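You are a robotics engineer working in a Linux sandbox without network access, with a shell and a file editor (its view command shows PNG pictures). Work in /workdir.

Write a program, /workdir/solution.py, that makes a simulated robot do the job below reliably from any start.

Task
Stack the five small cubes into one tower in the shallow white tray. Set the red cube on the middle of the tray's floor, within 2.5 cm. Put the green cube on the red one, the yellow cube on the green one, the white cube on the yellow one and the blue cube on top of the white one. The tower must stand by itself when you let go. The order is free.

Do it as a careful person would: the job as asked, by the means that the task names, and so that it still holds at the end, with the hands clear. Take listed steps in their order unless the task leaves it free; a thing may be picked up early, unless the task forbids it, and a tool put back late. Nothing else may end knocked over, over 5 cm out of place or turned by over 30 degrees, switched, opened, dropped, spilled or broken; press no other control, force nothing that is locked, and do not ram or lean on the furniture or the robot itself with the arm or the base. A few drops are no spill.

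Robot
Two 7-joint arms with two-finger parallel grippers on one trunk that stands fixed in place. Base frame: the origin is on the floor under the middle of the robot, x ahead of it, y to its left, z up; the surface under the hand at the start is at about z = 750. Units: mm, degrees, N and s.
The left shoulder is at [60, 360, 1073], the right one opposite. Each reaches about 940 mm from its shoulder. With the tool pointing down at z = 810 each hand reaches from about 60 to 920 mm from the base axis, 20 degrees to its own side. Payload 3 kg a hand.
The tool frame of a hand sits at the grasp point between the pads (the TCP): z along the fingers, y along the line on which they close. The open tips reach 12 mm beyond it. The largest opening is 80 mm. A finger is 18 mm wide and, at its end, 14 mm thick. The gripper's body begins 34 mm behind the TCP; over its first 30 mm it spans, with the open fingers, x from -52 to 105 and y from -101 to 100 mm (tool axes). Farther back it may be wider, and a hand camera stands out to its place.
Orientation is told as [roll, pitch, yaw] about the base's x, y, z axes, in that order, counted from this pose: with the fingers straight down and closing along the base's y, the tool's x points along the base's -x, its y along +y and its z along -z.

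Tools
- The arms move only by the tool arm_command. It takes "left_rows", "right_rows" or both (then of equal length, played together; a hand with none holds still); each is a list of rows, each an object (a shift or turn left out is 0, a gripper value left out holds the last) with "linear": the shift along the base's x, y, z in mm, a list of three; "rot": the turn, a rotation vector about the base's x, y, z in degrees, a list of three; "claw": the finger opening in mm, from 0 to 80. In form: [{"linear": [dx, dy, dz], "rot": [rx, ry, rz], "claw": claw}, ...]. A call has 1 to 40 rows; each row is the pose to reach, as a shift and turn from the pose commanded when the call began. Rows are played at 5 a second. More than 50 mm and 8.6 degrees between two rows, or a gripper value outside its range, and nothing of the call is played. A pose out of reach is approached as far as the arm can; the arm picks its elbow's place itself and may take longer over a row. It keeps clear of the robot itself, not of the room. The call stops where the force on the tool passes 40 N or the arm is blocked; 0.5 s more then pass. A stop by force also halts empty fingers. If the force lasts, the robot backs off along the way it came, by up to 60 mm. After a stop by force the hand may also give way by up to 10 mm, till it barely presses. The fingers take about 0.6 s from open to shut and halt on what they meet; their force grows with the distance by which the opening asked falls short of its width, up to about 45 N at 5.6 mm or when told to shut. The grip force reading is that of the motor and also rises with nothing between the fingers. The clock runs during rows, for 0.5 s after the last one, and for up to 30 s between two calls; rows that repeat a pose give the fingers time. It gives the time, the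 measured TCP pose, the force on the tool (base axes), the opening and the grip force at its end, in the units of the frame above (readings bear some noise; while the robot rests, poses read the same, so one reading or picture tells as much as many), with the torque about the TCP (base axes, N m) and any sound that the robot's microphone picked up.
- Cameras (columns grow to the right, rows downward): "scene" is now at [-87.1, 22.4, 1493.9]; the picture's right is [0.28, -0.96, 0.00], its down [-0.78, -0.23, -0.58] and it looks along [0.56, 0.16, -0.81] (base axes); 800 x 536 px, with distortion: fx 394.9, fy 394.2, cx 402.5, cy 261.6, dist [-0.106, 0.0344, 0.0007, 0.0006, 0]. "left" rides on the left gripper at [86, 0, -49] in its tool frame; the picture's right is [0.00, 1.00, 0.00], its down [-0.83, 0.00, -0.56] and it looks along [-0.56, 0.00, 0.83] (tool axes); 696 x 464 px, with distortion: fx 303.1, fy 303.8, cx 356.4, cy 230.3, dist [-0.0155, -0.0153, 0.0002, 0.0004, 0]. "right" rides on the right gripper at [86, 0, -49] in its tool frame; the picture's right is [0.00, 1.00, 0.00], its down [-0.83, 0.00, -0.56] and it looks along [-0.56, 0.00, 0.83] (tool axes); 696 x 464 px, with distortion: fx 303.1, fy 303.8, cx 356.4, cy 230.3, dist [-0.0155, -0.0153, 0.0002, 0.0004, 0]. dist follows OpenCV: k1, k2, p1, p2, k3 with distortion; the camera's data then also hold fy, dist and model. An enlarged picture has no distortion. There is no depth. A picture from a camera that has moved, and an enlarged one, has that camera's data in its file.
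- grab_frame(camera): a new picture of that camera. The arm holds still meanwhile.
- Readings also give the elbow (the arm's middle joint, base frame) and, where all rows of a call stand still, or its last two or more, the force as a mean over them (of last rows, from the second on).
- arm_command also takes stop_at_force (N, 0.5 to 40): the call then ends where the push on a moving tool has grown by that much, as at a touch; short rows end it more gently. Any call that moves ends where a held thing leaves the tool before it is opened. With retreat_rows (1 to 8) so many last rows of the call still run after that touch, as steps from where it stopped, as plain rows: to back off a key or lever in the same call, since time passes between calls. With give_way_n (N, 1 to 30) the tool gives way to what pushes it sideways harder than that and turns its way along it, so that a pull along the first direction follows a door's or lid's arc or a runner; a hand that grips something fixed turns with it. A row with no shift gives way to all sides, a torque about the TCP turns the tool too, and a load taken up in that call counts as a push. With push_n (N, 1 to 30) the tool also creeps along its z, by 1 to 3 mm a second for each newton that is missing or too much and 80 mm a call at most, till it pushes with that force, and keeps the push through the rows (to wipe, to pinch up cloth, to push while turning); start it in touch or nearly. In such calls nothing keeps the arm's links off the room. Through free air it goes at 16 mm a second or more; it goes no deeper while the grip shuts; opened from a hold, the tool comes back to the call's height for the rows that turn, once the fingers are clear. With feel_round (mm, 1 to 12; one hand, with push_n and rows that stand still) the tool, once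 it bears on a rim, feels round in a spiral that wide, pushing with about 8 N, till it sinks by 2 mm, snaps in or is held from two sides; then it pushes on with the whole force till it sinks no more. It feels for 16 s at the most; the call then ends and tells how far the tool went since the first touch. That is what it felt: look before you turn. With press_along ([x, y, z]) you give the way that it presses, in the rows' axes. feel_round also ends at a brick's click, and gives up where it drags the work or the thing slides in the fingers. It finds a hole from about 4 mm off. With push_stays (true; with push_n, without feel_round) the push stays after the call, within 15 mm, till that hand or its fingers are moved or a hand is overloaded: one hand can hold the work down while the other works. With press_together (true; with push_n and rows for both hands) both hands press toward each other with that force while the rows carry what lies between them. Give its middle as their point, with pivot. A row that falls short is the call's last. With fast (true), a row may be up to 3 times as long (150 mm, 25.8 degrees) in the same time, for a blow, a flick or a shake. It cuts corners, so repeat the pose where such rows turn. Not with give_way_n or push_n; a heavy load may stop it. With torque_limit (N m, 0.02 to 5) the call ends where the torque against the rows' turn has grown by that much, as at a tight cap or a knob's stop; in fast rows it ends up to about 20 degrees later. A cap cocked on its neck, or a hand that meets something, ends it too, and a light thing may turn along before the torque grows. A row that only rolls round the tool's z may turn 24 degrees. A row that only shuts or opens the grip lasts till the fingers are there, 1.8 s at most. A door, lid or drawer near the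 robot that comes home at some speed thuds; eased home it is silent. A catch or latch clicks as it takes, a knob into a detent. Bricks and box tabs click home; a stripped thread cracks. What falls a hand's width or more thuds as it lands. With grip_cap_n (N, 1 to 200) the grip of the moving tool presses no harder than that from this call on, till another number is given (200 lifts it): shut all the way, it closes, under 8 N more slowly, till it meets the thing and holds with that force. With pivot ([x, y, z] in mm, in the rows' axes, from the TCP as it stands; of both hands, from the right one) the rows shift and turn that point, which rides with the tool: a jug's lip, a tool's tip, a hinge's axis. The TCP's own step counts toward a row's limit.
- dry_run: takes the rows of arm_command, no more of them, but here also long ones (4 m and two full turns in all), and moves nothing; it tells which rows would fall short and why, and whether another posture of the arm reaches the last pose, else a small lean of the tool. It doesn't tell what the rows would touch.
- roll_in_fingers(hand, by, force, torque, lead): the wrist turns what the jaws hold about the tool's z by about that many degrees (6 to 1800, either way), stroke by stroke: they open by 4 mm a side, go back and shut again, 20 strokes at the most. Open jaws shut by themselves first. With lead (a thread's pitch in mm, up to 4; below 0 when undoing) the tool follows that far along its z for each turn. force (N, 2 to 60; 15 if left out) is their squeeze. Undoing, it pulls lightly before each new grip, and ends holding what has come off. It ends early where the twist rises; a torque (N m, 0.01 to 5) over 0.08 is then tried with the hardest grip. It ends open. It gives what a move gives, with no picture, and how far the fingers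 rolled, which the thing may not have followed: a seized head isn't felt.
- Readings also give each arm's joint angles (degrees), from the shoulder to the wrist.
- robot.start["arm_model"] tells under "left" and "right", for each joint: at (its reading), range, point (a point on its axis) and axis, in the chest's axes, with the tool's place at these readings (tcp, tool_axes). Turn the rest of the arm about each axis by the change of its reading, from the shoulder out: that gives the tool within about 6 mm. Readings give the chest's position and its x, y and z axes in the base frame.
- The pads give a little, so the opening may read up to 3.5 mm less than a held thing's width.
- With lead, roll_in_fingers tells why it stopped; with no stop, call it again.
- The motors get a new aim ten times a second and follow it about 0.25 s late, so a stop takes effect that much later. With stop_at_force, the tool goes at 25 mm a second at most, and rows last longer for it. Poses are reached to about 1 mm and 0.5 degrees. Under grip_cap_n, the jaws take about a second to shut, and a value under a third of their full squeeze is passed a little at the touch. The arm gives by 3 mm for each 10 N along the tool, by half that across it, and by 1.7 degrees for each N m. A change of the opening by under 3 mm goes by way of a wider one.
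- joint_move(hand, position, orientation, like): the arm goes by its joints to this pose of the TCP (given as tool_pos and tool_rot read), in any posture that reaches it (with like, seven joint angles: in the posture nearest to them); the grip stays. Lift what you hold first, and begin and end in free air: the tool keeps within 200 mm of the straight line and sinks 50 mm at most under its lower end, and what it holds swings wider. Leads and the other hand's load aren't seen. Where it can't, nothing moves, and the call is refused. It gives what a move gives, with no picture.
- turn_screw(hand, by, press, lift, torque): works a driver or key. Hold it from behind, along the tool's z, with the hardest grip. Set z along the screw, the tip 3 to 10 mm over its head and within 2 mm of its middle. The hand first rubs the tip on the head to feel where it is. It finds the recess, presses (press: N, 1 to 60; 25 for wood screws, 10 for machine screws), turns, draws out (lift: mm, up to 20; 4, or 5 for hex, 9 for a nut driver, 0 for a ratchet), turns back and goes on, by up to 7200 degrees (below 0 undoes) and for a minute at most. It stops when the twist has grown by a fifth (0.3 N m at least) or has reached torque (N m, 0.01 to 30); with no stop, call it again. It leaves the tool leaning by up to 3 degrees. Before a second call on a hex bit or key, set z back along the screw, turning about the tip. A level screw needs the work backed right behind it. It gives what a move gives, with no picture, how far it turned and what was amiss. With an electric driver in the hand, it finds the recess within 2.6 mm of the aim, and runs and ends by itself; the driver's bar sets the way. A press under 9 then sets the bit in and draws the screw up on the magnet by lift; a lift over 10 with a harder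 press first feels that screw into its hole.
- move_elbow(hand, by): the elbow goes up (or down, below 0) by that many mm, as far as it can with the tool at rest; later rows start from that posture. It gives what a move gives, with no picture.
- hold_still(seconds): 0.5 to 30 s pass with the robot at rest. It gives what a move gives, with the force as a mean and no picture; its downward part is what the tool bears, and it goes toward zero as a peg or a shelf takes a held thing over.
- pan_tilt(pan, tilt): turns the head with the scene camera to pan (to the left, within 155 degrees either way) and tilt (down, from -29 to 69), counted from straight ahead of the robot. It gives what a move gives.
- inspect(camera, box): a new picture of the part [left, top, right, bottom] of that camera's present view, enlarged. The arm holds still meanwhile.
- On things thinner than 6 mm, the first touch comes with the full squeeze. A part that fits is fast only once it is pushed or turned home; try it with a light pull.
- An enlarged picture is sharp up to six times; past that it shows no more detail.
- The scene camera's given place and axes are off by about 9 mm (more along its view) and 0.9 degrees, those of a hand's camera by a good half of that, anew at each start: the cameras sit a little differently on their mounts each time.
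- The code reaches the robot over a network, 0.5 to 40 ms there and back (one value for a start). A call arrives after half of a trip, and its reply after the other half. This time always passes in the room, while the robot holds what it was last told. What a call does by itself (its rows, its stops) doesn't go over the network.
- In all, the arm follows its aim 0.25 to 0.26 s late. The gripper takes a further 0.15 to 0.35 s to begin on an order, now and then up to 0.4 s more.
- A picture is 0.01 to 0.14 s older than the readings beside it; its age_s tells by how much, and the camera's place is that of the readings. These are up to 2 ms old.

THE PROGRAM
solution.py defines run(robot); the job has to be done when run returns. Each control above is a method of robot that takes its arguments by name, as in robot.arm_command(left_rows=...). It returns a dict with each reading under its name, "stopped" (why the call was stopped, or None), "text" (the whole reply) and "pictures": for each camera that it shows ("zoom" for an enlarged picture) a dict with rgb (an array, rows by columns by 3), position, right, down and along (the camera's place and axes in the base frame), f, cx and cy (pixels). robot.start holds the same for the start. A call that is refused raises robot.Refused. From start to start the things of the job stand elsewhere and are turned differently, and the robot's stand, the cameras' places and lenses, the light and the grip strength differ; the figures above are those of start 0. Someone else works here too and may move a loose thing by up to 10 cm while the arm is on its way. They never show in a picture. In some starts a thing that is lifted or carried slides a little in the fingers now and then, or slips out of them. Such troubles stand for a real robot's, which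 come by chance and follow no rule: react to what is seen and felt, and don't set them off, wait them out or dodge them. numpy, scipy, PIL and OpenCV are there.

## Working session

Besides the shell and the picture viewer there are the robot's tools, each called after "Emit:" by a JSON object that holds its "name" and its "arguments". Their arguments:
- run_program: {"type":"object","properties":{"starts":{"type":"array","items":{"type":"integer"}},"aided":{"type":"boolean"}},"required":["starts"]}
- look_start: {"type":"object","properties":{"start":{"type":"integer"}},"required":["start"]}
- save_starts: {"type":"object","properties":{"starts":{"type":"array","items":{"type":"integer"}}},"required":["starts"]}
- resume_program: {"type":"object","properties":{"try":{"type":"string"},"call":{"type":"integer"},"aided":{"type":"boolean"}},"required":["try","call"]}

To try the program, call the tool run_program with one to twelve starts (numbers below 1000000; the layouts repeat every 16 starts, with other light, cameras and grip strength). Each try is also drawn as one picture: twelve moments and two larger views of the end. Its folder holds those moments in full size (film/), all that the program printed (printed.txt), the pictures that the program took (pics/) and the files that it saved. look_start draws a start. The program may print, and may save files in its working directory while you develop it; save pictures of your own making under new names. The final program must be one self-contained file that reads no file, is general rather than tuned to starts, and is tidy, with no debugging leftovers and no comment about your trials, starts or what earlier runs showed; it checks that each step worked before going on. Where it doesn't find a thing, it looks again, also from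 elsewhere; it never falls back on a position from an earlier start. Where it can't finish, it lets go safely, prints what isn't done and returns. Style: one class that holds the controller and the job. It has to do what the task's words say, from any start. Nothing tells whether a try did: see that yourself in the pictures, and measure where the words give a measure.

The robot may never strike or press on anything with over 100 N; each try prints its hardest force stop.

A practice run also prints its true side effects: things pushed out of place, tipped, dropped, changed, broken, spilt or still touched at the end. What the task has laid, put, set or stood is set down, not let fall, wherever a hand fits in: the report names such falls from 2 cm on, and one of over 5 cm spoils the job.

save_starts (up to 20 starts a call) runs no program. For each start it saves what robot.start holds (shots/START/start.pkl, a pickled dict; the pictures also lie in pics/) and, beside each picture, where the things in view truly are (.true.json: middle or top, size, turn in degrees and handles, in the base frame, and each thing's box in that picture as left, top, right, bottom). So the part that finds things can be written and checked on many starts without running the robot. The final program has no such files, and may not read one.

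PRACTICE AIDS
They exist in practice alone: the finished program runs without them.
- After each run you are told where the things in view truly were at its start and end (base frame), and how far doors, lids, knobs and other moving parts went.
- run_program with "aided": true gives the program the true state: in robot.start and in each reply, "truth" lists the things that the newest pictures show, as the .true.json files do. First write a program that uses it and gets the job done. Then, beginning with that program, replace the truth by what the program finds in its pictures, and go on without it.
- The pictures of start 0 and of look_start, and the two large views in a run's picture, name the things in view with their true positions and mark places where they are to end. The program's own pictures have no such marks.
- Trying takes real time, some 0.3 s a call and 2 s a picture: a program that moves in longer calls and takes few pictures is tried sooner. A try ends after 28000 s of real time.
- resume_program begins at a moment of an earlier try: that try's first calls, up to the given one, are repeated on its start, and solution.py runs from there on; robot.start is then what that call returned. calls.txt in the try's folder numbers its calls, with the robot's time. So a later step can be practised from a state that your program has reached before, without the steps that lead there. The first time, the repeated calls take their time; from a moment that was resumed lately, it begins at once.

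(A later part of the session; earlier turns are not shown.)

```bash
cd /workdir/dev && cat build.sh && cat src/a_head.py src/b_vision.py
```

```text
#!/bin/bash
# build.sh [extra files]: solution.py = sources + extras
cd /workdir/dev && cat src/a_head.py src/b_vision.py src/c_calib.py src/d_arm.py src/e_class.py > core.py && cat core.py "$@" > ../solution.py && python3 -c "import ast;ast.parse(open('../solution.py').read())" && wc -l core.py
"""Stack five small cubes into one tower on the middle of a shallow white tray.

The head camera tells roughly where the things are. Each hand's camera, calibrated on the cubes
themselves, then measures them from near by fitting a box's edges to the picture. Cubes are set
down by touch, and every step is checked by sight, so that the next one is chosen from how the
things really stand.

Units: mm, degrees, N. Places are in the base frame unless a comment says otherwise. A hand's pose
is [x, y, z, yaw, tilt]; a positive tilt leans the fingers away from the camera's side.
"""
import itertools
from types import SimpleNamespace

import cv2
import numpy as np
from scipy.optimize import least_squares
from scipy.spatial.transform import Rotation

# ---------------------------------------------------------------- the things

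ORDER = ("red", "green", "yellow", "white", "blue")
THINGS = ("tray",) + ORDER
TABLE_Z = 750.0
CUBE = 40.0
CUBE_HALF = np.full(3, CUBE / 2)
TRAY_HALF = np.array([55.0, 75.0, 9.0])   # without its rounded foot
TRAY_Z = TABLE_Z + 11
FLOOR_Z = TABLE_Z + 4

# Soft windows (rise from, rise to, fall from, fall to) on hue, saturation and brightness.
WHITE = ((-200, -199, 400, 401), (-2, -1, 0.28, 0.42), (0.15, 0.28, 2, 3))
COLOURS = {
    "red": ((-20, -10, 11, 19), (0.3, 0.45, 2, 3), (0.05, 0.12, 2, 3)),
    "green": ((85, 100, 152, 168), (0.25, 0.4, 2, 3), (0.05, 0.12, 2, 3)),
    "yellow": ((33, 41, 68, 80), (0.45, 0.62, 2, 3), (0.1, 0.2, 2, 3)),
    "blue": ((189, 197, 218, 235), (0.35, 0.5, 0.84, 1.02), (0.05, 0.12, 2, 3)),
    "white": WHITE,
    "tray": WHITE,
}

# Scores of a box's fit to a picture: worth a closer look, trusted, and needing no further search.
LIKELY, TRUSTED, CERTAIN = 0.5, 0.7, 0.82

# ---------------------------------------------------------------- the robot

SIDES = {"left": 1, "right": -1}
SHOULDERS = {hand: np.array([60.0, 360.0 * side, 1073.0]) for hand, side in SIDES.items()}
FINGERS_DOWN = np.diag([-1.0, 1.0, -1.0])
WRIST_LENGTH, WRIST_OFFSET = 207.0, 88.0
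LEAST_STRETCH, MOST_STRETCH = 230.0, 712.0
CAMERA_PLACE, CAMERA_ALONG = np.array([86.0, 0.0, -49.0]), np.array([-0.56, 0.0, 0.83])   # tool frame

# Ways to grasp: the TCP's shift from the cube's middle (toward the shoulder along the pads, the same
# along the closing line, and up), a skew that adds reach and that the closing fingers turn the cube
# by, the opening beforehand, and how unwelcome that way is.
GRASPS = (((0, 0, 4), 0, 72, 0), ((0, 0, 4), 0, 54, 8), ((0, 0, 13), 0, 54, 14), ((6, 0, 4), 0, 72, 12),
          ((4, 0, 4), 12, 80, 25), ((8, 8, 4), 0, 80, 32), ((9, 8, 4), 12, 80, 45), ((10, 15, 4), 0, 80, 55))
GRASP_TILTS = (0, 10, 20, 26, -15, -30, -40, -48)
RELEASE_OPENING = 56

# Where a hand's camera is calibrated from: [x, y, z, yaw, tilt] counted from a cube.
CALIBRATION_POSES = ((0, 0, 200, -40, 0), (-30, 0, 130, 0, 10), (0, 0, 160, 0, -20), (0, 0, 200, 40, 0))

MOST_STEPS = 40

UP = np.array([0.0, 0.0, 1.0])
RISE = np.array([0.0, 0.0, 1.0, 0.0, 0.0])
CORNERS = np.array(list(itertools.product((-1.0, 1.0), repeat=3)))
EDGES = np.array([pair for pair in itertools.combinations(range(8), 2)
                  if np.abs(CORNERS[pair[0]] - CORNERS[pair[1]]).sum() == 2])
EDGE_MIDDLES = CORNERS[EDGES].mean(axis=1)




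# ---------------------------------------------------------------- geometry

def norm(vectors):
    return np.linalg.norm(vectors, axis=-1)


def wrap(angle, period):
    return (angle + period / 2) % period - period / 2


def turn_by(rotation_vectors):
    return Rotation.from_rotvec(rotation_vectors, degrees=True).as_matrix()


def make_box(centre, turn=np.eye(3), half=CUBE_HALF):
    return SimpleNamespace(centre=np.array(centre, float), turn=turn, half=np.array(half, float))


def box_points(box, units=CORNERS):
    return box.centre + (units * box.half) @ box.turn.T


def shifted(box, change, axes=np.eye(3)):
    """The box shifted by change[:3] and turned by change[3:], both along the given axes."""
    return make_box(box.centre + axes @ change[:3], turn_by(axes @ change[3:]) @ box.turn, box.half)


def top_of(box):
    """The direction of the box's uppermost face."""
    axis = box.turn[:, np.argmax(np.abs(box.turn[2]))]
    return axis * np.sign(axis[2])


def yaw_of(box):
    side = box.turn[:, np.argmin(np.round(np.abs(box.turn[2]), 1))]
    return np.degrees(np.arctan2(side[1], side[0]))


def lean_of(box):
    return np.degrees(np.arccos(min(1.0, top_of(box)[2])))


def is_cube(box):
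    return np.array_equal(box.half, CUBE_HALF)


def apart(a, b):
    """Level distance between two boxes' middles."""
    return norm(a.centre[:2] - b.centre[:2])


def rests_on(upper, lower):
    return apart(upper, lower) < 0.6 * CUBE and abs(upper.centre[2] - lower.centre[2] - CUBE) < 10


def level_height(level):
    """The height of a cube's middle at that level of the tower."""
    return FLOOR_Z + CUBE * (level + 0.5)


def table_grid(step, height):
    """Places all over the part of the table that the arms can work on, rows by columns by 3."""
    return np.stack(np.meshgrid(np.arange(150, 1100, step), np.arange(-600, 600, step), height), -1)[:, :, 0]


# ---------------------------------------------------------------- vision

def make_view(picture, mount=np.zeros(6)):
    """A picture with its camera's data; mount corrects the camera's place in its own axes."""
    axes = np.column_stack([picture["right"], picture["down"], picture["along"]])
    rgb = cv2.GaussianBlur(np.asarray(picture["rgb"], np.float32), (0, 0), 0.7)
    hsv = cv2.cvtColor(rgb / 255, cv2.COLOR_RGB2HSV)
    hsv[..., 0] = (hsv[..., 0] + 60) % 360 - 60
    grey = rgb.mean(axis=2, keepdims=True)
    view = SimpleNamespace(
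        position=np.array(picture["position"], float), axes=Rotation.from_matrix(axes).as_matrix(),
        focal=np.array([picture["f"], picture.get("fy", picture["f"])]),
        middle=np.array([picture["cx"], picture["cy"]]), dist=picture.get("dist", np.zeros(5)),
        tones=(rgb - 0.4 * grey) * (140 / max(70.0, np.percentile(rgb, 75))),   # colour before shading
        tints=100 * (rgb - grey) / (grey + 20),                                 # colour alone
        hsv=hsv, likeness={}, hidden=[])
    return remounted(view, mount)


def altered(view, **changes):
    return SimpleNamespace(**{**vars(view), **changes})


def remounted(view, mount):
    return altered(view, position=view.position + view.axes @ mount[:3], axes=view.axes @ turn_by(mount[3:]))


def project(view, points):
    local = (points - view.position) @ view.axes
    depth = np.maximum(local[..., 2], 1.0)
    x, y = local[..., 0] / depth, local[..., 1] / depth
    k1, k2, p1, p2, k3 = view.dist
    r2 = np.minimum(x * x + y * y, 2.6)   # the lens model folds back beyond the picture
    radial = 1 + r2 * (k1 + r2 * (k2 + r2 * k3))
    skew = 2 * np.clip(p1 * y + p2 * x, -0.01, 0.01)
    pixels = np.stack([x * (radial + skew) + p2 * r2, y * (radial + skew) + p1 * r2], axis=-1)
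    return np.clip(pixels * view.focal + view.middle, -5000, 5000)


def pixels_per_mm(view, points):
    return view.focal[0] / np.maximum((points - view.position) @ view.axes[:, 2], 20.0)


def sample(image, pixels, outside=None):
    """The image's values at sub-pixel places."""
    places = np.ascontiguousarray(pixels.reshape(len(pixels), -1, 2), np.float32)
    border = cv2.BORDER_REPLICATE if outside is None else cv2.BORDER_CONSTANT
    values = cv2.remap(image, places, None, cv2.INTER_LINEAR, borderMode=border, borderValue=outside or 0)
    return values.reshape(pixels.shape[:-1] + image.shape[2:])


def likeness(view, colour):
    """How well each pixel goes with the colour, from 0 to 1."""
    if colour not in view.likeness:
        windows = [np.interp(view.hsv[..., i], window, (0, 1, 1, 0))
                   for i, window in enumerate(COLOURS[colour])]
        view.likeness[colour] = np.prod(windows, axis=0).astype(np.float32)
    return view.likeness[colour]


def open_sight(view, covers):
    """1 where the picture isn't covered by the robot's hand or one of the given boxes."""
    sight = np.ones(view.hsv.shape[:2], np.float32)
    for box in list(covers) + view.hidden:
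        corners = box_points(box)
        if ((corners - view.position) @ view.axes[:, 2]).min() > 5:
            cv2.fillConvexPoly(sight, cv2.convexHull(project(view, corners).round().astype(np.int32)), 0)
    return cv2.erode(sight, np.ones((7, 7)), borderType=cv2.BORDER_CONSTANT, borderValue=0)


def faces_seen(view, centres, turns, half):
    """For each edge, how many of its faces look at the camera: 1 on the outline, 2 inside it."""
    eye = np.einsum("...ji,...j->...i", turns, view.position - centres)
    return (eye[..., None, :] * EDGE_MIDDLES > half).sum(axis=-1)


def rate_poses(view, colour, sight, centres, turns, half, gap):
    """How much each pose's edges lie on steps in the picture that have the colour inside."""
    corners = project(view, centres[:, None] + np.einsum("nij,kj->nki", turns, CORNERS * half))
    first, along = corners[:, EDGES[:, 0]], corners[:, EDGES[:, 1]] - corners[:, EDGES[:, 0]]
    length = norm(along) + 1e-6
    outward = along[..., ::-1] * (1, -1) / length[..., None]
    outward *= np.sign(((first - corners.mean(axis=1, keepdims=True)) * outward).sum(-1, keepdims=True))
    spots = first[:, :, None] + np.linspace(0.15, 0.85, 6)[:, None] * along[:, :, None]
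    inner, outer = spots - gap * outward[:, :, None], spots + gap * outward[:, :, None]
    step = norm(sample(view.tones, inner) - sample(view.tones, outer))
    step /= step + 14
    like_in, like_out = sample(likeness(view, colour), inner), sample(likeness(view, colour), outer)
    faces = faces_seen(view, centres, turns, half)[..., None]
    outline = step * (0.25 + 0.75 * like_in) * (1 - 0.5 * like_out)
    crease = 0.35 * step * like_in * like_out
    seen = sample(sight, spots, outside=0)
    weight = np.sqrt(length)[..., None]
    total = (weight * ((faces == 1) * (seen * outline + (1 - seen) * 0.3) + (faces == 2) * seen * crease))
    return total.mean(axis=2).sum(axis=1) / ((weight * (faces == 1)).sum(axis=(1, 2)) + 1e-6)


def search_poses(view, colour, sight, box, spans, axes):
    """The box's own pose, and then the best few different ones within the spans of it (three shifts
    and three turns), each followed from coarse to fine."""
    yield box
    searched = np.array(spans) > 0
    steps = np.repeat([5.0, np.degrees(5.0 / norm(box.half[:2]))], 3) * (1.5 if searched.sum() > 4 else 1)
    tries = steps * list(itertools.product(*[range(-n, n + 1) for n in np.ceil(spans / steps).astype(int)]))
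    around = np.array(list(itertools.product(*[(-1, 0, 1) if used else (0,) for used in searched])))
    scale = pixels_per_mm(view, box.centre)

    def rate(changes, step):
        return np.concatenate([
            rate_poses(view, colour, sight, box.centre + part[:, :3] @ axes.T,
                       turn_by(part[:, 3:] @ axes.T) @ box.turn, box.half, max(1.3, 0.6 * step * scale))
            for part in np.array_split(changes, len(changes) // 4000 + 1)])

    best = tries[np.argsort(-rate(tries, steps[0]))[:16]]
    fine = steps
    while fine[0] * scale > 1.3:
        fine = fine / 2
        tries = best[:, None] + around * fine
        rates = rate(tries.reshape(-1, 6), fine[0]).reshape(len(best), -1)
        best = tries[np.arange(len(best)), rates.argmax(axis=1)][np.argsort(-rates.max(axis=1))]
    for _ in range(3):
        if len(best):
            yield shifted(box, best[0], axes)
            best = best[norm((best - best[0]) / steps) > 0.5]


def find_edges(view, sight, box, reach):
    """Looks across the box's visible edges for the strongest step within reach (pixels)."""
    faces = faces_seen(view, box.centre, box.turn, box.half)
    if not is_cube(box):
        faces[faces == 2] = 0
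    first, last = CORNERS[EDGES[faces > 0, 0]], CORNERS[EDGES[faces > 0, 1]]
    units = (first[:, None] + np.linspace(0.14, 0.86, 10)[:, None] * (last - first)[:, None]).reshape(-1, 3)
    spots = project(view, box_points(box, units))
    along = project(view, box_points(box, units + np.repeat(last - first, 10, axis=0) * 0.04)) - spots
    across = along[:, ::-1] * (1, -1) / (norm(along)[:, None] + 1e-9)
    offsets = np.arange(-reach - 1, reach + 1.01, 0.5)
    profiles = np.mean([sample(view.tones, (spots + slide * along)[:, None] + offsets[:, None] * across[:, None])
                        for slide in (-1, -0.5, 0, 0.5, 1)], axis=0)
    slopes, offsets = norm(profiles[:, 2:] - profiles[:, :-2]), offsets[1:-1]
    peak = 1 + (slopes * np.exp(-0.4 * (offsets / reach) ** 2))[:, 1:-1].argmax(axis=1)
    before, strength, after = (slopes[np.arange(len(peak)), peak + i] for i in (-1, 0, 1))
    fraction = np.clip(0.5 * (after - before) / np.maximum(2 * strength - before - after, 1e-6), -1, 1)
    seen = sample(sight, spots, outside=0) > 0.9
    outline = np.repeat(faces[faces > 0] == 1, 10)
    return SimpleNamespace(
        units=units, across=across, pixels=spots + (offsets[peak] + 0.5 * fraction)[:, None] * across,
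        seen=seen, outline=outline, size=np.sqrt(norm(along)), strength=strength,
        weight=seen * np.clip((strength - 1.5) / 5, 0, 1) * np.where(outline, 1, 0.6)
        * np.clip(norm(along) / 0.6, 0, 1))


def edge_misses(view, box, edges):
    return ((project(view, box_points(box, edges.units)) - edges.pixels) * edges.across).sum(axis=1)


def best_fit(boxes, enough):
    """The best of the fitted boxes, or None; they are tried only until one scores enough."""
    best = None
    for box in boxes:
        if not best or box.score > best.score:
            best = box
        if best.score > enough:
            break
    return best


def fit_box(view, colour, guess, spans, slack, covers=(), axes=np.eye(3)):
    """Fits a box to the picture. It is searched within the spans round the guess, and then pulled
    onto the edges, giving way by about the slack (six figures each, along the axes)."""
    if not is_cube(guess):
        view = altered(view, tones=view.tints)   # the shading inside the tray would pass for its edge
    sight = open_sight(view, covers)
    return best_fit((pull_onto_edges(view, colour, sight, start, slack, axes)
                     for start in search_poses(view, colour, sight, guess, spans, axes)), enough=0.95)


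def pull_onto_edges(view, colour, sight, start, slack, axes):
    """The box moved onto the picture's edges near it, with a score from 0 to 1 for how well it fits."""
    scale = pixels_per_mm(view, start.centre)
    tolerance = max(0.8, 0.5 * scale) * (1 if is_cube(start) else 4)
    change, slack = np.zeros(6), np.array(slack, float)
    for reach in (2.5, 2.0, 1.5):
        edges = find_edges(view, sight, shifted(start, change, axes), np.ceil(2 * reach * tolerance) / 2)
        for _ in range(3):
            misses = edge_misses(view, shifted(start, change, axes), edges)
            slopes = np.column_stack([edge_misses(view, shifted(start, change + nudge, axes), edges) - misses
                                      for nudge in 0.01 * np.eye(6)]) / 0.01
            weighted = slopes.T * edges.weight / (tolerance ** 2 + 2 * misses ** 2)
            change -= np.linalg.solve(weighted @ slopes + np.diag(slack ** -2),
                                      weighted @ misses + change / slack ** 2)
    box = shifted(start, change, axes)
    box.edges = edges = find_edges(view, sight, box, np.ceil(6 * tolerance) / 2)
    on_edge = (np.abs(edge_misses(view, box, edges)) < tolerance) * np.clip(edges.strength / 2 - 1, 0, 1)
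    outline = edges.outline * edges.size
    box.seen = (outline * edges.seen).sum() / (outline.sum() + 1e-9)
    box.match = (outline * edges.seen * on_edge).sum() / ((outline * edges.seen).sum() + 1e-9)
    box.colour = colour_share(view, colour, sight, box)
    box.score = box.match * min(1.0, box.colour / 0.7) * min(1.0, box.seen / 0.55)
    return box


def colour_share(view, colour, sight, box):
    """How well the uncovered part of the box's picture goes with the colour."""
    inside = np.zeros(sight.shape, np.uint8)
    outline = cv2.convexHull(project(view, box_points(box, CORNERS * 0.88)).round().astype(np.int32))
    cv2.fillConvexPoly(inside, outline, 1)
    inside = inside * sight
    return (likeness(view, colour) * inside).sum() / max(inside.sum(), 15.0)


def colour_spots(view, colour, half, height, count):
    """Places at that height where a patch of the colour, about the box's size, stands out."""
    grid, sight = table_grid(6.0, height), open_sight(view, [])
    grid = grid[sample(sight, project(view, grid), outside=0) > 0.5]
    pixels, scale = project(view, grid), pixels_per_mm(view, grid)
    sums = cv2.integral(np.dstack([likeness(view, colour) * sight, sight]))

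    def within(radius):
        limit = np.array(sight.shape[::-1])
        (left, top), (right, bottom) = (np.clip(pixels + sign * (radius * scale)[:, None] + 0.5, 0, limit)
                                        .round().astype(int).T for sign in (-1, 1))
        return sums[bottom, right] - sums[top, right] - sums[bottom, left] + sums[top, left]

    core, ring = within(0.8 * half[0]), within(norm(half) * 1.35) - within(norm(half) * 0.85)
    merit = core[:, 0] / (1.6 * half[0] * scale + 1) ** 2 - 0.8 * ring[:, 0] / (ring[:, 1] + 1)
    spots = []
    while len(spots) < count and len(merit) and merit.max() > 0.12:
        spots.append(grid[merit.argmax()])
        merit[norm(grid - spots[-1]) < 1.5 * half[0]] = -1
    return spots


def bare_places(view):
    """Places on the table round which the picture shows nothing but the table's own colour."""
    grid = table_grid(10.0, TABLE_Z)
    shades = sample(view.hsv, project(view, grid), outside=0)[..., :2]
    usual = np.median(shades[norm(grid[..., :2] - (600, 0)) < 300], axis=0)
    plain = (np.abs(shades - usual) < (20, 0.26)).all(axis=-1).astype(np.float32)
    disc = cv2.getStructuringElement(cv2.MORPH_ELLIPSE, (15, 15)).astype(np.float32)
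    share = cv2.filter2D(plain, -1, disc / disc.sum(), borderType=cv2.BORDER_CONSTANT)
    return list(grid[::2, ::2][share[::2, ::2] > 0.99] + UP * CUBE / 2)
```

```bash
cd /workdir/dev && cat src/c_calib.py src/d_arm.py
```

```text
def solve_mount(sightings):
    """The hand camera's error on its mount, from (view, colour, fitted cube) seen from several sides.
    Sightings that disagree with the others, as of a cube that was moved meanwhile, are left out.
    Returns the error and the sightings that were kept."""
    sightings = list(sightings)
    while sightings:
        cubes = {colour: make_box([*box.centre[:2], TABLE_Z + CUBE / 2], turn_by(yaw_of(box) * UP))
                 for _, colour, box in sightings}
        quarters = [turn_by(90 * round((yaw_of(box) - yaw_of(cubes[colour])) / 90) * UP)
                    for _, colour, box in sightings]
        prior = np.r_[6, 6, 6, 0.7, 0.7, 0.7, np.tile([100, 100, 1.0, 1, 1, 100], len(cubes))]

        def misses(x):
            moved = {colour: shifted(box, change) for (colour, box), change in zip(cubes.items(), x[6:].reshape(-1, 6))}
            return [np.sqrt(box.edges.weight) * edge_misses(
                remounted(view, x[:6]), make_box(moved[colour].centre, moved[colour].turn @ quarter), box.edges)
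                for (view, colour, box), quarter in zip(sightings, quarters)]

        x = least_squares(lambda x: np.concatenate(misses(x) + [x / prior]), np.zeros(len(prior)),
                          loss="soft_l1", f_scale=0.5, max_nfev=40).x
        errors = [np.median(np.abs(part[part != 0])) for part in misses(x)]
        if max(errors) < 0.7:
            return x[:6], sightings
        del sightings[int(np.argmax(errors))]
    return np.zeros(6), []


# ---------------------------------------------------------------- the arms

def tool_turn(pose):
    """The tool's axes at one pose, or at each of several."""
    return turn_by(pose[..., 3, None] * UP) @ turn_by(pose[..., 4, None] * (0, -1, 0)) @ FINGERS_DOWN


def heading(hand, place):
    """The direction in which the place lies from the hand's shoulder."""
    return np.degrees(np.arctan2(*(place[:2] - SHOULDERS[hand][:2])[::-1]))


def unwound(hand, place, yaw):
    """The same yaw, counted the way round that the wrist has to take to it."""
    middle = heading(hand, place) - 50 * SIDES[hand]
    return middle + wrap(yaw - middle, 360)


def stretch(hand, pose):
    """How far the arm's wrist joint is from its shoulder."""
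    fingers = tool_turn(pose)[:, 2]
    wrist = pose[:3] - WRIST_LENGTH * fingers - SHOULDERS[hand]
    return np.hypot(wrist @ fingers, norm(np.cross(wrist, fingers)) - WRIST_OFFSET)


def within_reach(hand, pose):
    """The pose, drawn toward the shoulder as far as it must be."""
    inward = np.r_[SHOULDERS[hand][:2] - pose[:2], 0, 0, 0]
    for share in np.arange(0, 0.5, 0.005):
        if stretch(hand, pose + share * inward) < MOST_STRETCH:
            return pose + share * inward
    return pose


def strain(hand, pose):
    """How awkward the pose is for the arm: 0 at best, and infinite where it can't take it."""
    swing, reach = pose[3] - heading(hand, pose), stretch(hand, pose)
    outward, sideways = pose[4] * np.cos(np.radians(swing)), pose[4] * np.sin(np.radians(swing))
    across = -SIDES[hand] * pose[1]
    if not (LEAST_STRETCH + 2 * max(0, outward) < reach < MOST_STRETCH and abs(swing + 50 * SIDES[hand]) < 150
            and outward > -21 and abs(sideways) < 38 and across < 200):
        return np.inf
    return abs(swing) / 10 + abs(pose[4]) + max(0, reach - 670, 300 - reach) / 5 + max(0, across) / 20


def finger_boxes(place, turn, opening):
    return [make_box(place + turn @ (0, side * (opening / 2 + out), along), turn, half)
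            for side in (-1, 1) for out, along, half in ((8, 1, (11, 8, 12)), (15, -26, (12, 14, 16)))]


def arm_boxes(hand, pose, opening):
    """The room that the fingers, the gripper's body, its camera, the wrist and the forearm take."""
    place, turn = pose[:3], tool_turn(pose)
    parts = [make_box(place + turn @ middle, turn, half) for middle, half in (
        ((0, 0, -84), (54, 106, 52)), ((55, 0, -79), (52, 38, 45)), ((0, 0, -190), (75, 75, 80)))]
    wrist = place - WRIST_LENGTH * turn[:, 2]
    along = (SHOULDERS[hand] - wrist) / norm(SHOULDERS[hand] - wrist)
    level = np.cross(UP, along) / norm(along[:2])
    forearm = make_box(wrist + 200 * along, np.column_stack([along, level, np.cross(along, level)]), (200, 75, 70))
    return finger_boxes(place, turn, opening) + parts + [forearm]


def solid_points(box):
    """Points on a cube or on the tray's wall, and beneath them down to the table."""
    ticks = [np.linspace(-1, 1, int(half / 7) + 2) for half in box.half]
    units = np.array([unit for unit in itertools.product(*ticks) if is_cube(box) or max(np.abs(unit[:2])) == 1])
    points = box_points(box, units)
    return np.vstack([points - drop * UP for drop in np.arange(0, box.centre[2] - TABLE_Z, CUBE)])


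def gap_between(boxes, points):
    return min(norm(np.maximum(np.abs((points - box.centre) @ box.turn) - box.half, 0)).min() for box in boxes)


def held_box(place, turn, hold):
    """Where the cube is that a tool at this place and turn holds; hold.tilt sets it level."""
    return make_box(place + turn @ hold.offset, turn @ FINGERS_DOWN @ turn_by((0, hold.tilt, 0)))


def set_down_poses(hand, hold, goal):
    """The four poses that bring the held cube to the goal, square with it."""
    for quarter in range(4):
        pose = np.r_[goal.centre, unwound(hand, goal.centre, yaw_of(goal) + 90 * quarter), hold.tilt]
        pose[:3] -= tool_turn(pose) @ hold.offset
        yield pose


def grasps_of(cube):
    """Each way in which an arm can take the cube, with its cost."""
    for hand, quarter in itertools.product(SIDES, range(4)):
        yaw = unwound(hand, cube.centre, yaw_of(cube) + 90 * quarter)
        frame = turn_by(yaw * UP)
        top, inward = frame.T @ top_of(cube), np.sign(frame.T @ (SHOULDERS[hand] - cube.centre))
        pitch, roll = np.degrees([np.arctan2(-top[0], top[2]), np.arcsin(top[1])])
        armward = np.sign(wrap(heading(hand, cube.centre) - yaw, 180))
        for tilt, (shift, skew, opening, cost) in itertools.product(GRASP_TILTS, GRASPS):
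            place = cube.centre + frame @ (inward * shift) + UP * abs(tilt) / 10
            pose = np.r_[place, yaw + armward * skew, tilt + pitch]
            cost += strain(hand, pose) + abs(roll)
            if np.isfinite(cost):
                offset = tool_turn(pose).T @ (cube.centre - pose[:3]) * (1, 0, 1)
                yield SimpleNamespace(hand=hand, pose=pose, opening=opening, cost=cost, offset=offset, tilt=tilt)
```

```bash
cd /workdir/dev && cat src/e_class.py
```

```text
# ---------------------------------------------------------------- the controller and the job

class TowerBuilder:
    """Moves the robot, keeps track of the things and builds the tower, with one hand at a time.

    A step that fails raises RuntimeError; all things are then looked at anew before the next one.
    LookupError means that there is no way to go on.
    """

    def __init__(self, robot):
        self.robot = robot
        self.readings = robot.start
        self.hand = "left"            # the hand at work
        self.hold = None              # the cube in it: colour, offset in the tool frame, tilt
        self.mounts = {}              # hand -> its camera's error
        self.things = {}              # name -> box, as last seen
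        self.unsure = set(THINGS)     # the things that have to be looked at
        self.blocked = set()          # cubes that wait for others to be taken out of the way
        self.bare = []                # places on the table where a cube can be set aside
        self.tried = []               # poses at which the fingers have gone down to grasp

    # ------------------------------------------------------------ the job

    def run(self):
        try:
            self.build()
            print("The tower stands:", ", ".join(ORDER))
        except LookupError as reason:
            print(f"Not done, as {reason}. Still to stack: {', '.join(ORDER[self.standing():]) or 'nothing'}")
        self.withdraw()

    def build(self):
        for _ in range(MOST_STEPS):
            try:
                if self.hold:
                    self.set_aside()
                if len(self.mounts) < len(SIDES):
                    self.survey()
                self.take_stock()
                if self.standing() == len(ORDER):
                    return
                self.advance()
            except (RuntimeError, self.robot.Refused) as mishap:
                print(f"Looking again: {mishap}")
                self.unsure = set(THINGS)
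        raise LookupError("too many steps have failed")

    def standing(self):
        """How many cubes stand in the tray as they should."""
        below, leeway = self.things.get("tray"), 15
        for level, colour in enumerate(ORDER):
            cube = self.things.get(colour)
            if (not below or not cube or apart(cube, below) > leeway or lean_of(cube) > 5
                    or abs(cube.centre[2] - level_height(level)) > 10):
                return level
            below, leeway = cube, 8
        return len(ORDER)

    def advance(self):
        """Moves one cube: the next one onto the tower, or else one that is in its way aside."""
        level = self.standing()
        colour, goal, grasp = self.plan_move(level)
        self.use(grasp.hand)
        self.set_opening(grasp.opening)
        self.travel(grasp.pose + 60 * RISE)
        self.measure(self.look(), colour)
        grasp = self.best_grasp(colour, goal, like=grasp)
        if not grasp or grasp.blockers:
            return   # the cube has moved meanwhile, so the move is planned anew
        self.pick(colour, grasp)
        if grasp.direct:
            self.stack(level)
        else:
            self.set_aside()

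    def plan_move(self, level):
        """The cube to move now, its goal on the tower (None where it has to go aside) and the grasp."""
        strays = [colour for colour in ORDER[level + 1:]
                  if colour in self.blocked or apart(self.things[colour], self.things["tray"]) < 100]
        colour, goal = (self.highest(strays), None) if strays else (ORDER[level], self.tower_goal(level))
        waiting = set()
        while True:
            grasp = self.best_grasp(colour, goal, waiting)
            if not grasp:
                self.measure(self.look_at(self.things[colour].centre, 0, 220), colour)
                grasp = self.best_grasp(colour, goal, waiting)
            if not grasp:
                raise LookupError(f"no hand can get at the {colour} cube")
            if not grasp.blockers:
                self.blocked = (self.blocked | waiting) - {colour}
                return colour, goal, grasp
            waiting.add(colour)
            colour, goal = self.highest(grasp.blockers), None

    def highest(self, names):
        return max(sorted(names), key=lambda name: self.things[name].centre[2] if name in self.things else 0)

    def tower_goal(self, level):
        below = self.things[THINGS[level]]
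        return make_box(np.r_[below.centre[:2], level_height(level)], turn_by(yaw_of(below) * UP))

    def withdraw(self):
        """Sets down what is still held, right beneath the hand, and takes the hand away."""
        try:
            if self.hold:
                pose = self.pose()
                self.follow([pose - (pose[2] - TABLE_Z - CUBE / 4) * RISE], pace=3, stop_at_force=3)
                self.release()
            self.park()
        except (RuntimeError, self.robot.Refused) as mishap:
            print(f"The {self.hand} hand is not clear: {mishap}")

    # ------------------------------------------------------------ picking

    def best_grasp(self, colour, goal, waiting=(), like=None):
        """The handiest grasp, if need be among those like a given one, or None. It should lead on to
        the goal directly, and no cube should block it; the waiting cubes must not."""
        grasps = [grasp for grasp in grasps_of(self.things[colour])
                  if not like or grasp.hand == like.hand and norm(grasp.pose - like.pose) < 25]
        for grasp in grasps:
            grasp.direct = bool(goal) and -20 < grasp.tilt and any(
                np.isfinite(strain(grasp.hand, pose) + strain(grasp.hand, pose + 60 * RISE))
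                for pose in set_down_poses(grasp.hand, grasp, goal))
            grasp.cost += 100 * (not grasp.direct) + 25 * sum(norm(grasp.pose - pose) < 25 for pose in self.tried)
        solids, best = self.solids(but=colour), None
        for grasp in sorted(grasps, key=lambda grasp: grasp.cost):
            if best and grasp.cost > best.cost:
                break
            tightness, grasp.blockers = self.crowding(grasp.hand, grasp.pose, grasp.opening, solids)
            grasp.cost += tightness + 300 * len(grasp.blockers)
            if not grasp.blockers & {"table", "tray", *waiting} and (not best or grasp.cost < best.cost):
                best = grasp
        return best

    def solids(self, but=None):
        return {name: solid_points(box) for name, box in self.things.items() if name != but}

    @staticmethod
    def crowding(hand, pose, opening, solids):
        """A cost for how near the arm comes to things at this pose, and those that it would touch."""
        boxes = arm_boxes(hand, pose, opening)
        gaps = {name: gap_between(boxes, points) for name, points in solids.items()}
        gaps["table"] = min(box_points(box)[:, 2].min() for box in boxes) - TABLE_Z
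        return 2 * max(0, 10 - min(gaps.values())), {name for name, gap in gaps.items() if gap < 4}

    def pick(self, colour, grasp):
        """Takes the cube that the hand hovers over."""
        cube = self.things[colour]
        self.set_opening(grasp.opening)
        self.tried.append(grasp.pose)
        if not self.lower(grasp.pose):
            raise RuntimeError(f"the hand met something on its way down to the {colour} cube")
        self.check_arrival(grasp.pose, 6)
        between = self.refit(self.look(), colour, cube)
        if between.score < 0.4 or apart(between, cube) > 6:
            raise RuntimeError(f"the {colour} cube is no longer between the fingers")
        self.set_opening(0)
        if abs(self.read("opening") - CUBE) > 4:
            self.set_opening(grasp.opening)
            raise RuntimeError(f"the fingers did not get hold of the {colour} cube")
        self.hold = SimpleNamespace(colour=colour, offset=grasp.offset, tilt=grasp.tilt)
        del self.things[colour]
        if cube.centre[2] < TABLE_Z + CUBE / 2 + 1.5:
            self.bare.append(np.r_[cube.centre[:2], TABLE_Z + CUBE / 2])

    # ------------------------------------------------------------ setting down

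    def stack(self, level):
        """Sets the held cube on the tower, aiming by what the camera shows from right above it."""
        for _ in range(5):
            aim = self.set_down_pose(self.tower_goal(level))
            self.travel(aim + max(30, TABLE_Z + 130 - aim[2]) * RISE)
            view = self.look()
            view.hidden.append(self.measure_hold(view))
            self.measure(view, THINGS[level])
            if self.standing() != level:
                raise RuntimeError("the tower is not as it was")
            goal = self.tower_goal(level)
            pose = self.set_down_pose(goal)
            if norm(pose - aim) > 15 or not self.touch_down(pose):
                continue
            cube = self.measure_hold(self.look())
            if apart(cube, goal) < 3.5 and abs(cube.centre[2] - goal.centre[2]) < 6 and lean_of(cube) < 3.5:
                print(f"Set the {self.hold.colour} cube on the {ORDER[level - 1] + ' one' if level else 'tray'}")
                self.release()
                self.unsure.update(THINGS[:level + 2])
                return
        raise RuntimeError(f"the {self.hold.colour} cube would not come to rest in its place")

    def set_aside(self):
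        """Sets the held cube on a free place of the table."""
        pose = self.free_pose()
        self.travel(pose + 40 * RISE)
        if not self.touch_down(pose) or self.pose()[2] > pose[2] + 25:
            self.bare = [place for place in self.bare if norm(place - pose[:3]) > 60]
            raise RuntimeError(f"the {self.hold.colour} cube did not meet the table where it should")
        print(f"Set the {self.hold.colour} cube aside")
        self.release()

    def free_pose(self):
        """The pose that sets the held cube down well clear of all things, handy for both arms."""
        hold = SimpleNamespace(offset=self.hold.offset, tilt=np.clip(self.hold.tilt, min(GRASP_TILTS), max(GRASP_TILTS)))
        tray, here = self.things["tray"].centre, self.pose()

        def cost(place):
            room = min(norm(place[:2] - box.centre[:2]) for box in self.things.values())
            reaches = [stretch(hand, np.r_[place, 0, 0]) for hand in SIDES]
            return (20 * max(0, 100 - room) + 10 * max(0, 190 - norm(place - tray)) + norm(place - here[:3]) / 10
                    + max(0, max(reaches) - 660) + max(0, 330 - min(reaches)))

        for place in sorted(self.bare, key=cost):
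            pose = self.best_pose(hold, make_box(place, turn_by(heading(self.hand, place) * UP)))
            if pose is not None:
                return pose
        raise LookupError("there is no free place on the table")

    def set_down_pose(self, goal):
        pose = self.best_pose(self.hold, goal)
        if pose is None:
            raise RuntimeError(f"the {self.hold.colour} cube can't be brought to its place as it is held")
        return pose

    def best_pose(self, hold, goal):
        """The handiest pose that brings the held cube to the goal and touches nothing, or None."""
        solids, yaw, best, least = self.solids(), self.pose()[3], None, np.inf
        for pose in set_down_poses(self.hand, hold, goal):
            cost = strain(self.hand, pose) + abs(pose[3] - yaw) / 6
            if cost < least:
                tightness, blockers = self.crowding(self.hand, pose, RELEASE_OPENING, solids)
                if not blockers and cost + tightness < least:
                    best, least = pose, cost + tightness
        return best

    def touch_down(self, pose):
        """Lowers the held cube, gently at the last, to about that pose. Returns whether it came to rest."""
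        if not self.lower(pose + 7 * RISE):
            return True
        self.settle(pose + 7 * RISE)
        here = self.pose()
        return not self.follow([np.r_[here[:2], pose[2] - 10, here[3:]]], pace=1, stop_at_force=3)

    def release(self):
        self.end_hold()
        self.set_opening(RELEASE_OPENING)

    def end_hold(self):
        """Notes that the held cube leaves the fingers here, and returns its colour."""
        hold, self.hold = self.hold, None
        self.things[hold.colour] = held_box(*self.tool(), hold)
        self.unsure.add(hold.colour)
        return hold.colour

    # ------------------------------------------------------------ finding the things

    def survey(self):
        """A first look at the table, and the calibration of the hands' cameras."""
        view = self.overlook()
        self.bare = bare_places(view)
        for name in sorted(self.unsure):
            self.things.update((name, box) for box in self.fit_anywhere(view, name)[:1] if box.score > 0.3)
        for hand in SIDES:
            if hand not in self.mounts:
                self.calibrate(hand)

    def calibrate(self, hand):
        self.use(hand)
        handy = np.array([550, 150 * SIDES[hand], TABLE_Z + CUBE / 2])
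        cubes = [box.centre for box in self.things.values() if is_cube(box)]
        for middle in sorted(cubes, key=lambda place: norm(place - handy))[:2] + [handy]:
            middle = np.r_[np.clip(middle[:2], handy[:2] - 150, handy[:2] + 150), handy[2]]
            views, sightings = [], []
            for shift in CALIBRATION_POSES:
                self.travel(within_reach(hand, np.r_[middle, heading(hand, middle), 0] + shift))
                views.append(self.look())
                sightings += [(views[-1], colour, box) for colour in ORDER
                              for box in self.fit_anywhere(views[-1], colour)[:1]
                              if box.score > TRUSTED and box.seen > 0.85]
            mount, kept = solve_mount(sightings)
            if max(sum(colour == seen for _, seen, _ in kept) for colour in ORDER) >= 3:
                self.mounts[hand] = mount
                self.things.update((colour, box) for _, colour, box in kept if colour in self.unsure)
                for view in views:
                    self.review(remounted(view, mount))
                return
        raise RuntimeError(f"the {hand} camera did not see enough of the cubes")

    def take_stock(self):
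        while self.unsure:
            self.find(self.highest(self.unsure))

    def find(self, name):
        """Looks for a thing until a hand's camera has it from near."""
        for place, swing, distance in self.places_to_look(name):
            for _ in range(3):
                view = self.look_at(place, swing, distance)
                self.review(view)
                if name not in self.unsure:
                    return
                box = self.search(view, name)
                if not box or box.score < LIKELY:
                    break
                if box.score > TRUSTED and norm(box.centre - place) < 60:
                    self.note(name, box)
                    return
                place, swing, distance = box.centre, 35 if swing <= 0 else -35, 240
        raise LookupError(f"the {name}{' cube' * (name in ORDER)} is nowhere to be seen")

    def places_to_look(self, name):
        """Where the thing was last seen, then where the head camera suspects it, then all over the
        table; each with the side to look from and the camera's distance."""
        if name in self.things:
            yield from ((self.things[name].centre, swing, 280) for swing in (0, 60, -60))
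        yield from ((box.centre, 0, 280) for box in self.fit_anywhere(self.overlook(), name)[:2])
        for y, x in ((250, 450), (250, 800), (0, 800), (0, 400), (-300, 450), (-300, 800)):
            yield np.array([x, y, TABLE_Z + CUBE / 2]), 0, 400

    def note(self, name, box):
        self.things[name] = box
        self.unsure.discard(name)

    def review(self, view):
        """Confirms, from the top down, the unsure things that the picture shows where they were."""
        names = self.unsure & set(self.things)
        while names:
            name = self.highest(names)
            names.remove(name)
            known = self.things[name]
            if norm(known.centre - view.position) > 450:
                continue
            covers = self.covers(view, name, known)
            if is_cube(known) and any(rests_on(cover, known) for cover in covers):
                if colour_share(view, name, open_sight(view, covers), known) > 0.6:
                    self.note(name, known)
            elif (box := self.refit(view, name, known)).score > CERTAIN:
                self.note(name, box)

    def measure(self, view, name):
        """The thing's box from this picture, which is expected to show it."""
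        box = self.search(view, name)
        if not box or box.score < 0.6:
            raise RuntimeError(f"the {name}{' cube' * (name in ORDER)} is not where it was")
        self.note(name, box)
        return box

    def measure_hold(self, view):
        """Finds out how the held cube now sits in the fingers, and returns its box."""
        place, turn = self.tool()
        cube = fit_box(altered(view, hidden=[]), self.hold.colour, held_box(place, turn, self.hold),
                       (15, 3, 15, 0, 40, 0), (5, 3, 5, 1, 8, 1), axes=turn)
        if cube.score < 0.35:
            raise RuntimeError(f"the {self.hold.colour} cube has shifted too far in the fingers")
        top = turn.T @ top_of(cube)
        self.hold.offset, self.hold.tilt = turn.T @ (cube.centre - place), np.degrees(np.arctan2(-top[0], -top[2]))
        return cube

    def search(self, view, name):
        """The best fit of the thing in the picture, or None."""
        return best_fit(self.fits(view, name), enough=CERTAIN)

    def fits(self, view, name):
        """Fits of the thing wherever it may be, the likelier places first."""
        if name in self.things:
            yield self.refit(view, name, self.things[name])
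        on_table = self.fit_anywhere(view, name)
        yield from on_table
        if name == "tray":
            return
        if "tray" in self.things:
            yield self.fit(view, name, make_box(self.tower_goal(0).centre, self.things["tray"].turn), (55, 55, 0, 0, 0, 45))
        for cube in (self.things[colour] for colour in ORDER if colour in self.things and colour not in self.unsure):
            if cube.centre[2] > TABLE_Z + CUBE * 1.25:
                yield self.fit(view, name, make_box(cube.centre - CUBE * UP, cube.turn), (15, 15, 0, 0, 0, 45))
        for level in range(1, len(ORDER)):
            yield from self.fit_anywhere(view, name, level_height(level), count=2)
        for box in on_table[:2]:
            leaning = self.fit(view, name, shifted(box, 7 * np.r_[UP, 0, 0, 0]), (14, 14, 7, 30, 30, 45), lean=8)
            if -5 < box_points(leaning)[:, 2].min() - TABLE_Z < 12:
                yield leaning

    def fit_anywhere(self, view, name, height=TABLE_Z + CUBE / 2, count=4):
        """Fits of the thing standing upright wherever its colour stands out, the best first."""
        half, height, turn = (TRAY_HALF, TRAY_Z, 90) if name == "tray" else (CUBE_HALF, height, 45)
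        boxes = [self.fit(view, name, make_box(place, half=half), (12, 12, 0, 0, 0, turn))
                 for place in colour_spots(view, name, half, height, count) if name != "tray" or abs(place[1]) < 450]
        return sorted(boxes, key=lambda box: -box.score)

    def refit(self, view, name, known):
        return self.fit(view, name, known, (15, 15, 0, 0, 0, 15))

    def fit(self, view, name, guess, spans, lean=1):
        slack = (5, 5, 3, lean, lean, 8) if is_cube(guess) else (5, 5, 1, 0.3, 0.3, 8)
        return fit_box(view, name, guess, spans, slack, self.covers(view, name, guess))

    def covers(self, view, name, box):
        """The surely placed cubes that may hide part of the box."""
        distance = norm(box.centre - view.position) if is_cube(box) else np.inf
        return [cube for colour, cube in self.things.items()
                if colour not in (name, "tray", *self.unsure) and norm(cube.centre - view.position) < distance]

    # ------------------------------------------------------------ the cameras

    def overlook(self):
        """The head camera's view of the table, with both arms out of its way."""
        self.park()
        self.hand = next(hand for hand in SIDES if hand != self.hand)
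        self.park()
        self.readings = self.robot.pan_tilt(pan=0, tilt=45)
        return make_view(self.robot.grab_frame(camera="scene")["pictures"]["scene"])

    def look_at(self, place, swing, distance):
        """A hand camera's view of the place, turned by swing from the way that its arm points."""
        options = []
        for hand, tilt in itertools.product(SIDES, (10, 0, 25, -15)):
            pose = np.r_[place, heading(hand, place) + swing, tilt]
            pose[:3] -= tool_turn(pose) @ (CAMERA_PLACE + distance * CAMERA_ALONG)
            pose = within_reach(hand, pose)
            options.append((strain(hand, pose) + 2 * abs(tilt - 10) + 20 * (hand != self.hand), hand, pose))
        _, hand, pose = min(options, key=lambda option: option[0])
        self.use(hand)
        self.travel(pose)
        return self.look()

    def look(self):
        picture = self.robot.grab_frame(camera=self.hand)["pictures"][self.hand]
        view = make_view(picture, self.mounts.get(self.hand, np.zeros(6)))
        view.hidden = finger_boxes(*self.tool(), self.read("opening"))
        return view

    # ------------------------------------------------------------ moving

    def read(self, name):
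        return self.readings[f"{self.hand}_{name}"]

    def tool(self):
        """The measured place and axes of the tool."""
        turn = Rotation.from_euler("xyz", self.read("tool_rot"), degrees=True).as_matrix()
        return np.array(self.read("tool_pos")), turn @ FINGERS_DOWN

    def pose(self):
        place, (_, pitch, yaw) = np.array(self.read("tool_pos")), self.read("tool_rot")
        return np.r_[place, unwound(self.hand, place, yaw), -pitch]

    def use(self, hand):
        if hand != self.hand:
            self.park()
            self.hand = hand

    def park(self):
        pose = np.array([400, 400 * SIDES[self.hand], 1030, 0, 0])
        if norm(self.pose() - pose) > 15:
            self.travel(pose)

    def above_things(self, pose):
        """The pose, raised as far as the hand and a cube in it need to pass over the things."""
        heights = [box.centre[2] + CUBE / 2 + 50 - max(0, norm(box.centre[:2] - pose[:2]) - 180)
                   for box in self.things.values()]
        return within_reach(self.hand, pose + max(0, max([TABLE_Z + 85, *heights]) - pose[2]) * RISE)

    def travel(self, goal):
        """Goes straight up out of the things, and then over them to the goal or to right above it."""
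        start, goal = self.above_things(self.pose()), self.above_things(goal)
        path = [self.above_things(pose) for pose in np.linspace(start, goal, 30)]
        risen = start[2] < self.pose()[2] + 5 or self.follow([start], pace=20)
        if not (risen and self.follow(path, pace=25 if self.hold else 40)):
            raise RuntimeError(f"the {self.hand} arm was stopped on its way")
        self.check_arrival(goal, 20)

    def lower(self, pose):
        """Goes right above the pose and feels its way down to it. Returns False where it met something."""
        self.settle(pose + (self.pose()[2] - pose[2]) * RISE)
        return self.follow([pose], pace=5, stop_at_force=5)

    def settle(self, pose):
        for _ in range(2):
            if norm(self.pose() - pose) > 1.5:
                self.follow([pose], pace=10)

    def check_arrival(self, pose, leeway):
        if norm(self.pose() - pose) > leeway:
            raise RuntimeError(f"the {self.hand} arm fell short")

    def follow(self, path, pace, **options):
        """Moves through the poses by at most pace mm a row, starting and ending gently. Returns False
        where the move was stopped."""
        path = np.vstack([self.pose(), path])
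        moves = np.diff(path, axis=0)
        marks = np.r_[0, np.cumsum(np.maximum(norm(moves[:, :3]) / pace, norm(moves[:, 3:]) / 7) + 1e-6)]
        calls = int(np.ceil(marks[-1] / 24))
        numbers = np.arange(1, np.ceil(marks[-1] / calls) + 3)
        eased = np.cumsum(np.minimum(np.minimum(numbers, numbers[::-1]), 3))
        for call in range(calls):
            progress = (call + eased / eased[-1]) * marks[-1] / calls
            poses = np.column_stack([np.interp(progress, marks, values) for values in path.T])
            place, turn = self.tool()
            turns = Rotation.from_matrix(tool_turn(poses) @ turn.T).as_rotvec(degrees=True)
            self.command([{"linear": shift.tolist(), "rot": rot.tolist()}
                          for shift, rot in zip(poses[:, :3] - place, turns)], **options)
            if self.readings["stopped"]:
                return False
        return True

    def set_opening(self, opening):
        if abs(self.read("opening") - opening) > 3:
            self.command([{"claw": opening}])

    def command(self, rows, **options):
        """Plays the rows, and notices where the held cube has left the fingers meanwhile."""
        self.readings = self.robot.arm_command(**{f"{self.hand}_rows": rows}, **options)
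        if self.hold and self.read("opening") < CUBE - 6:
            raise RuntimeError(f"the {self.end_hold()} cube slipped out of the fingers")


def run(robot):
    TowerBuilder(robot).run()
```

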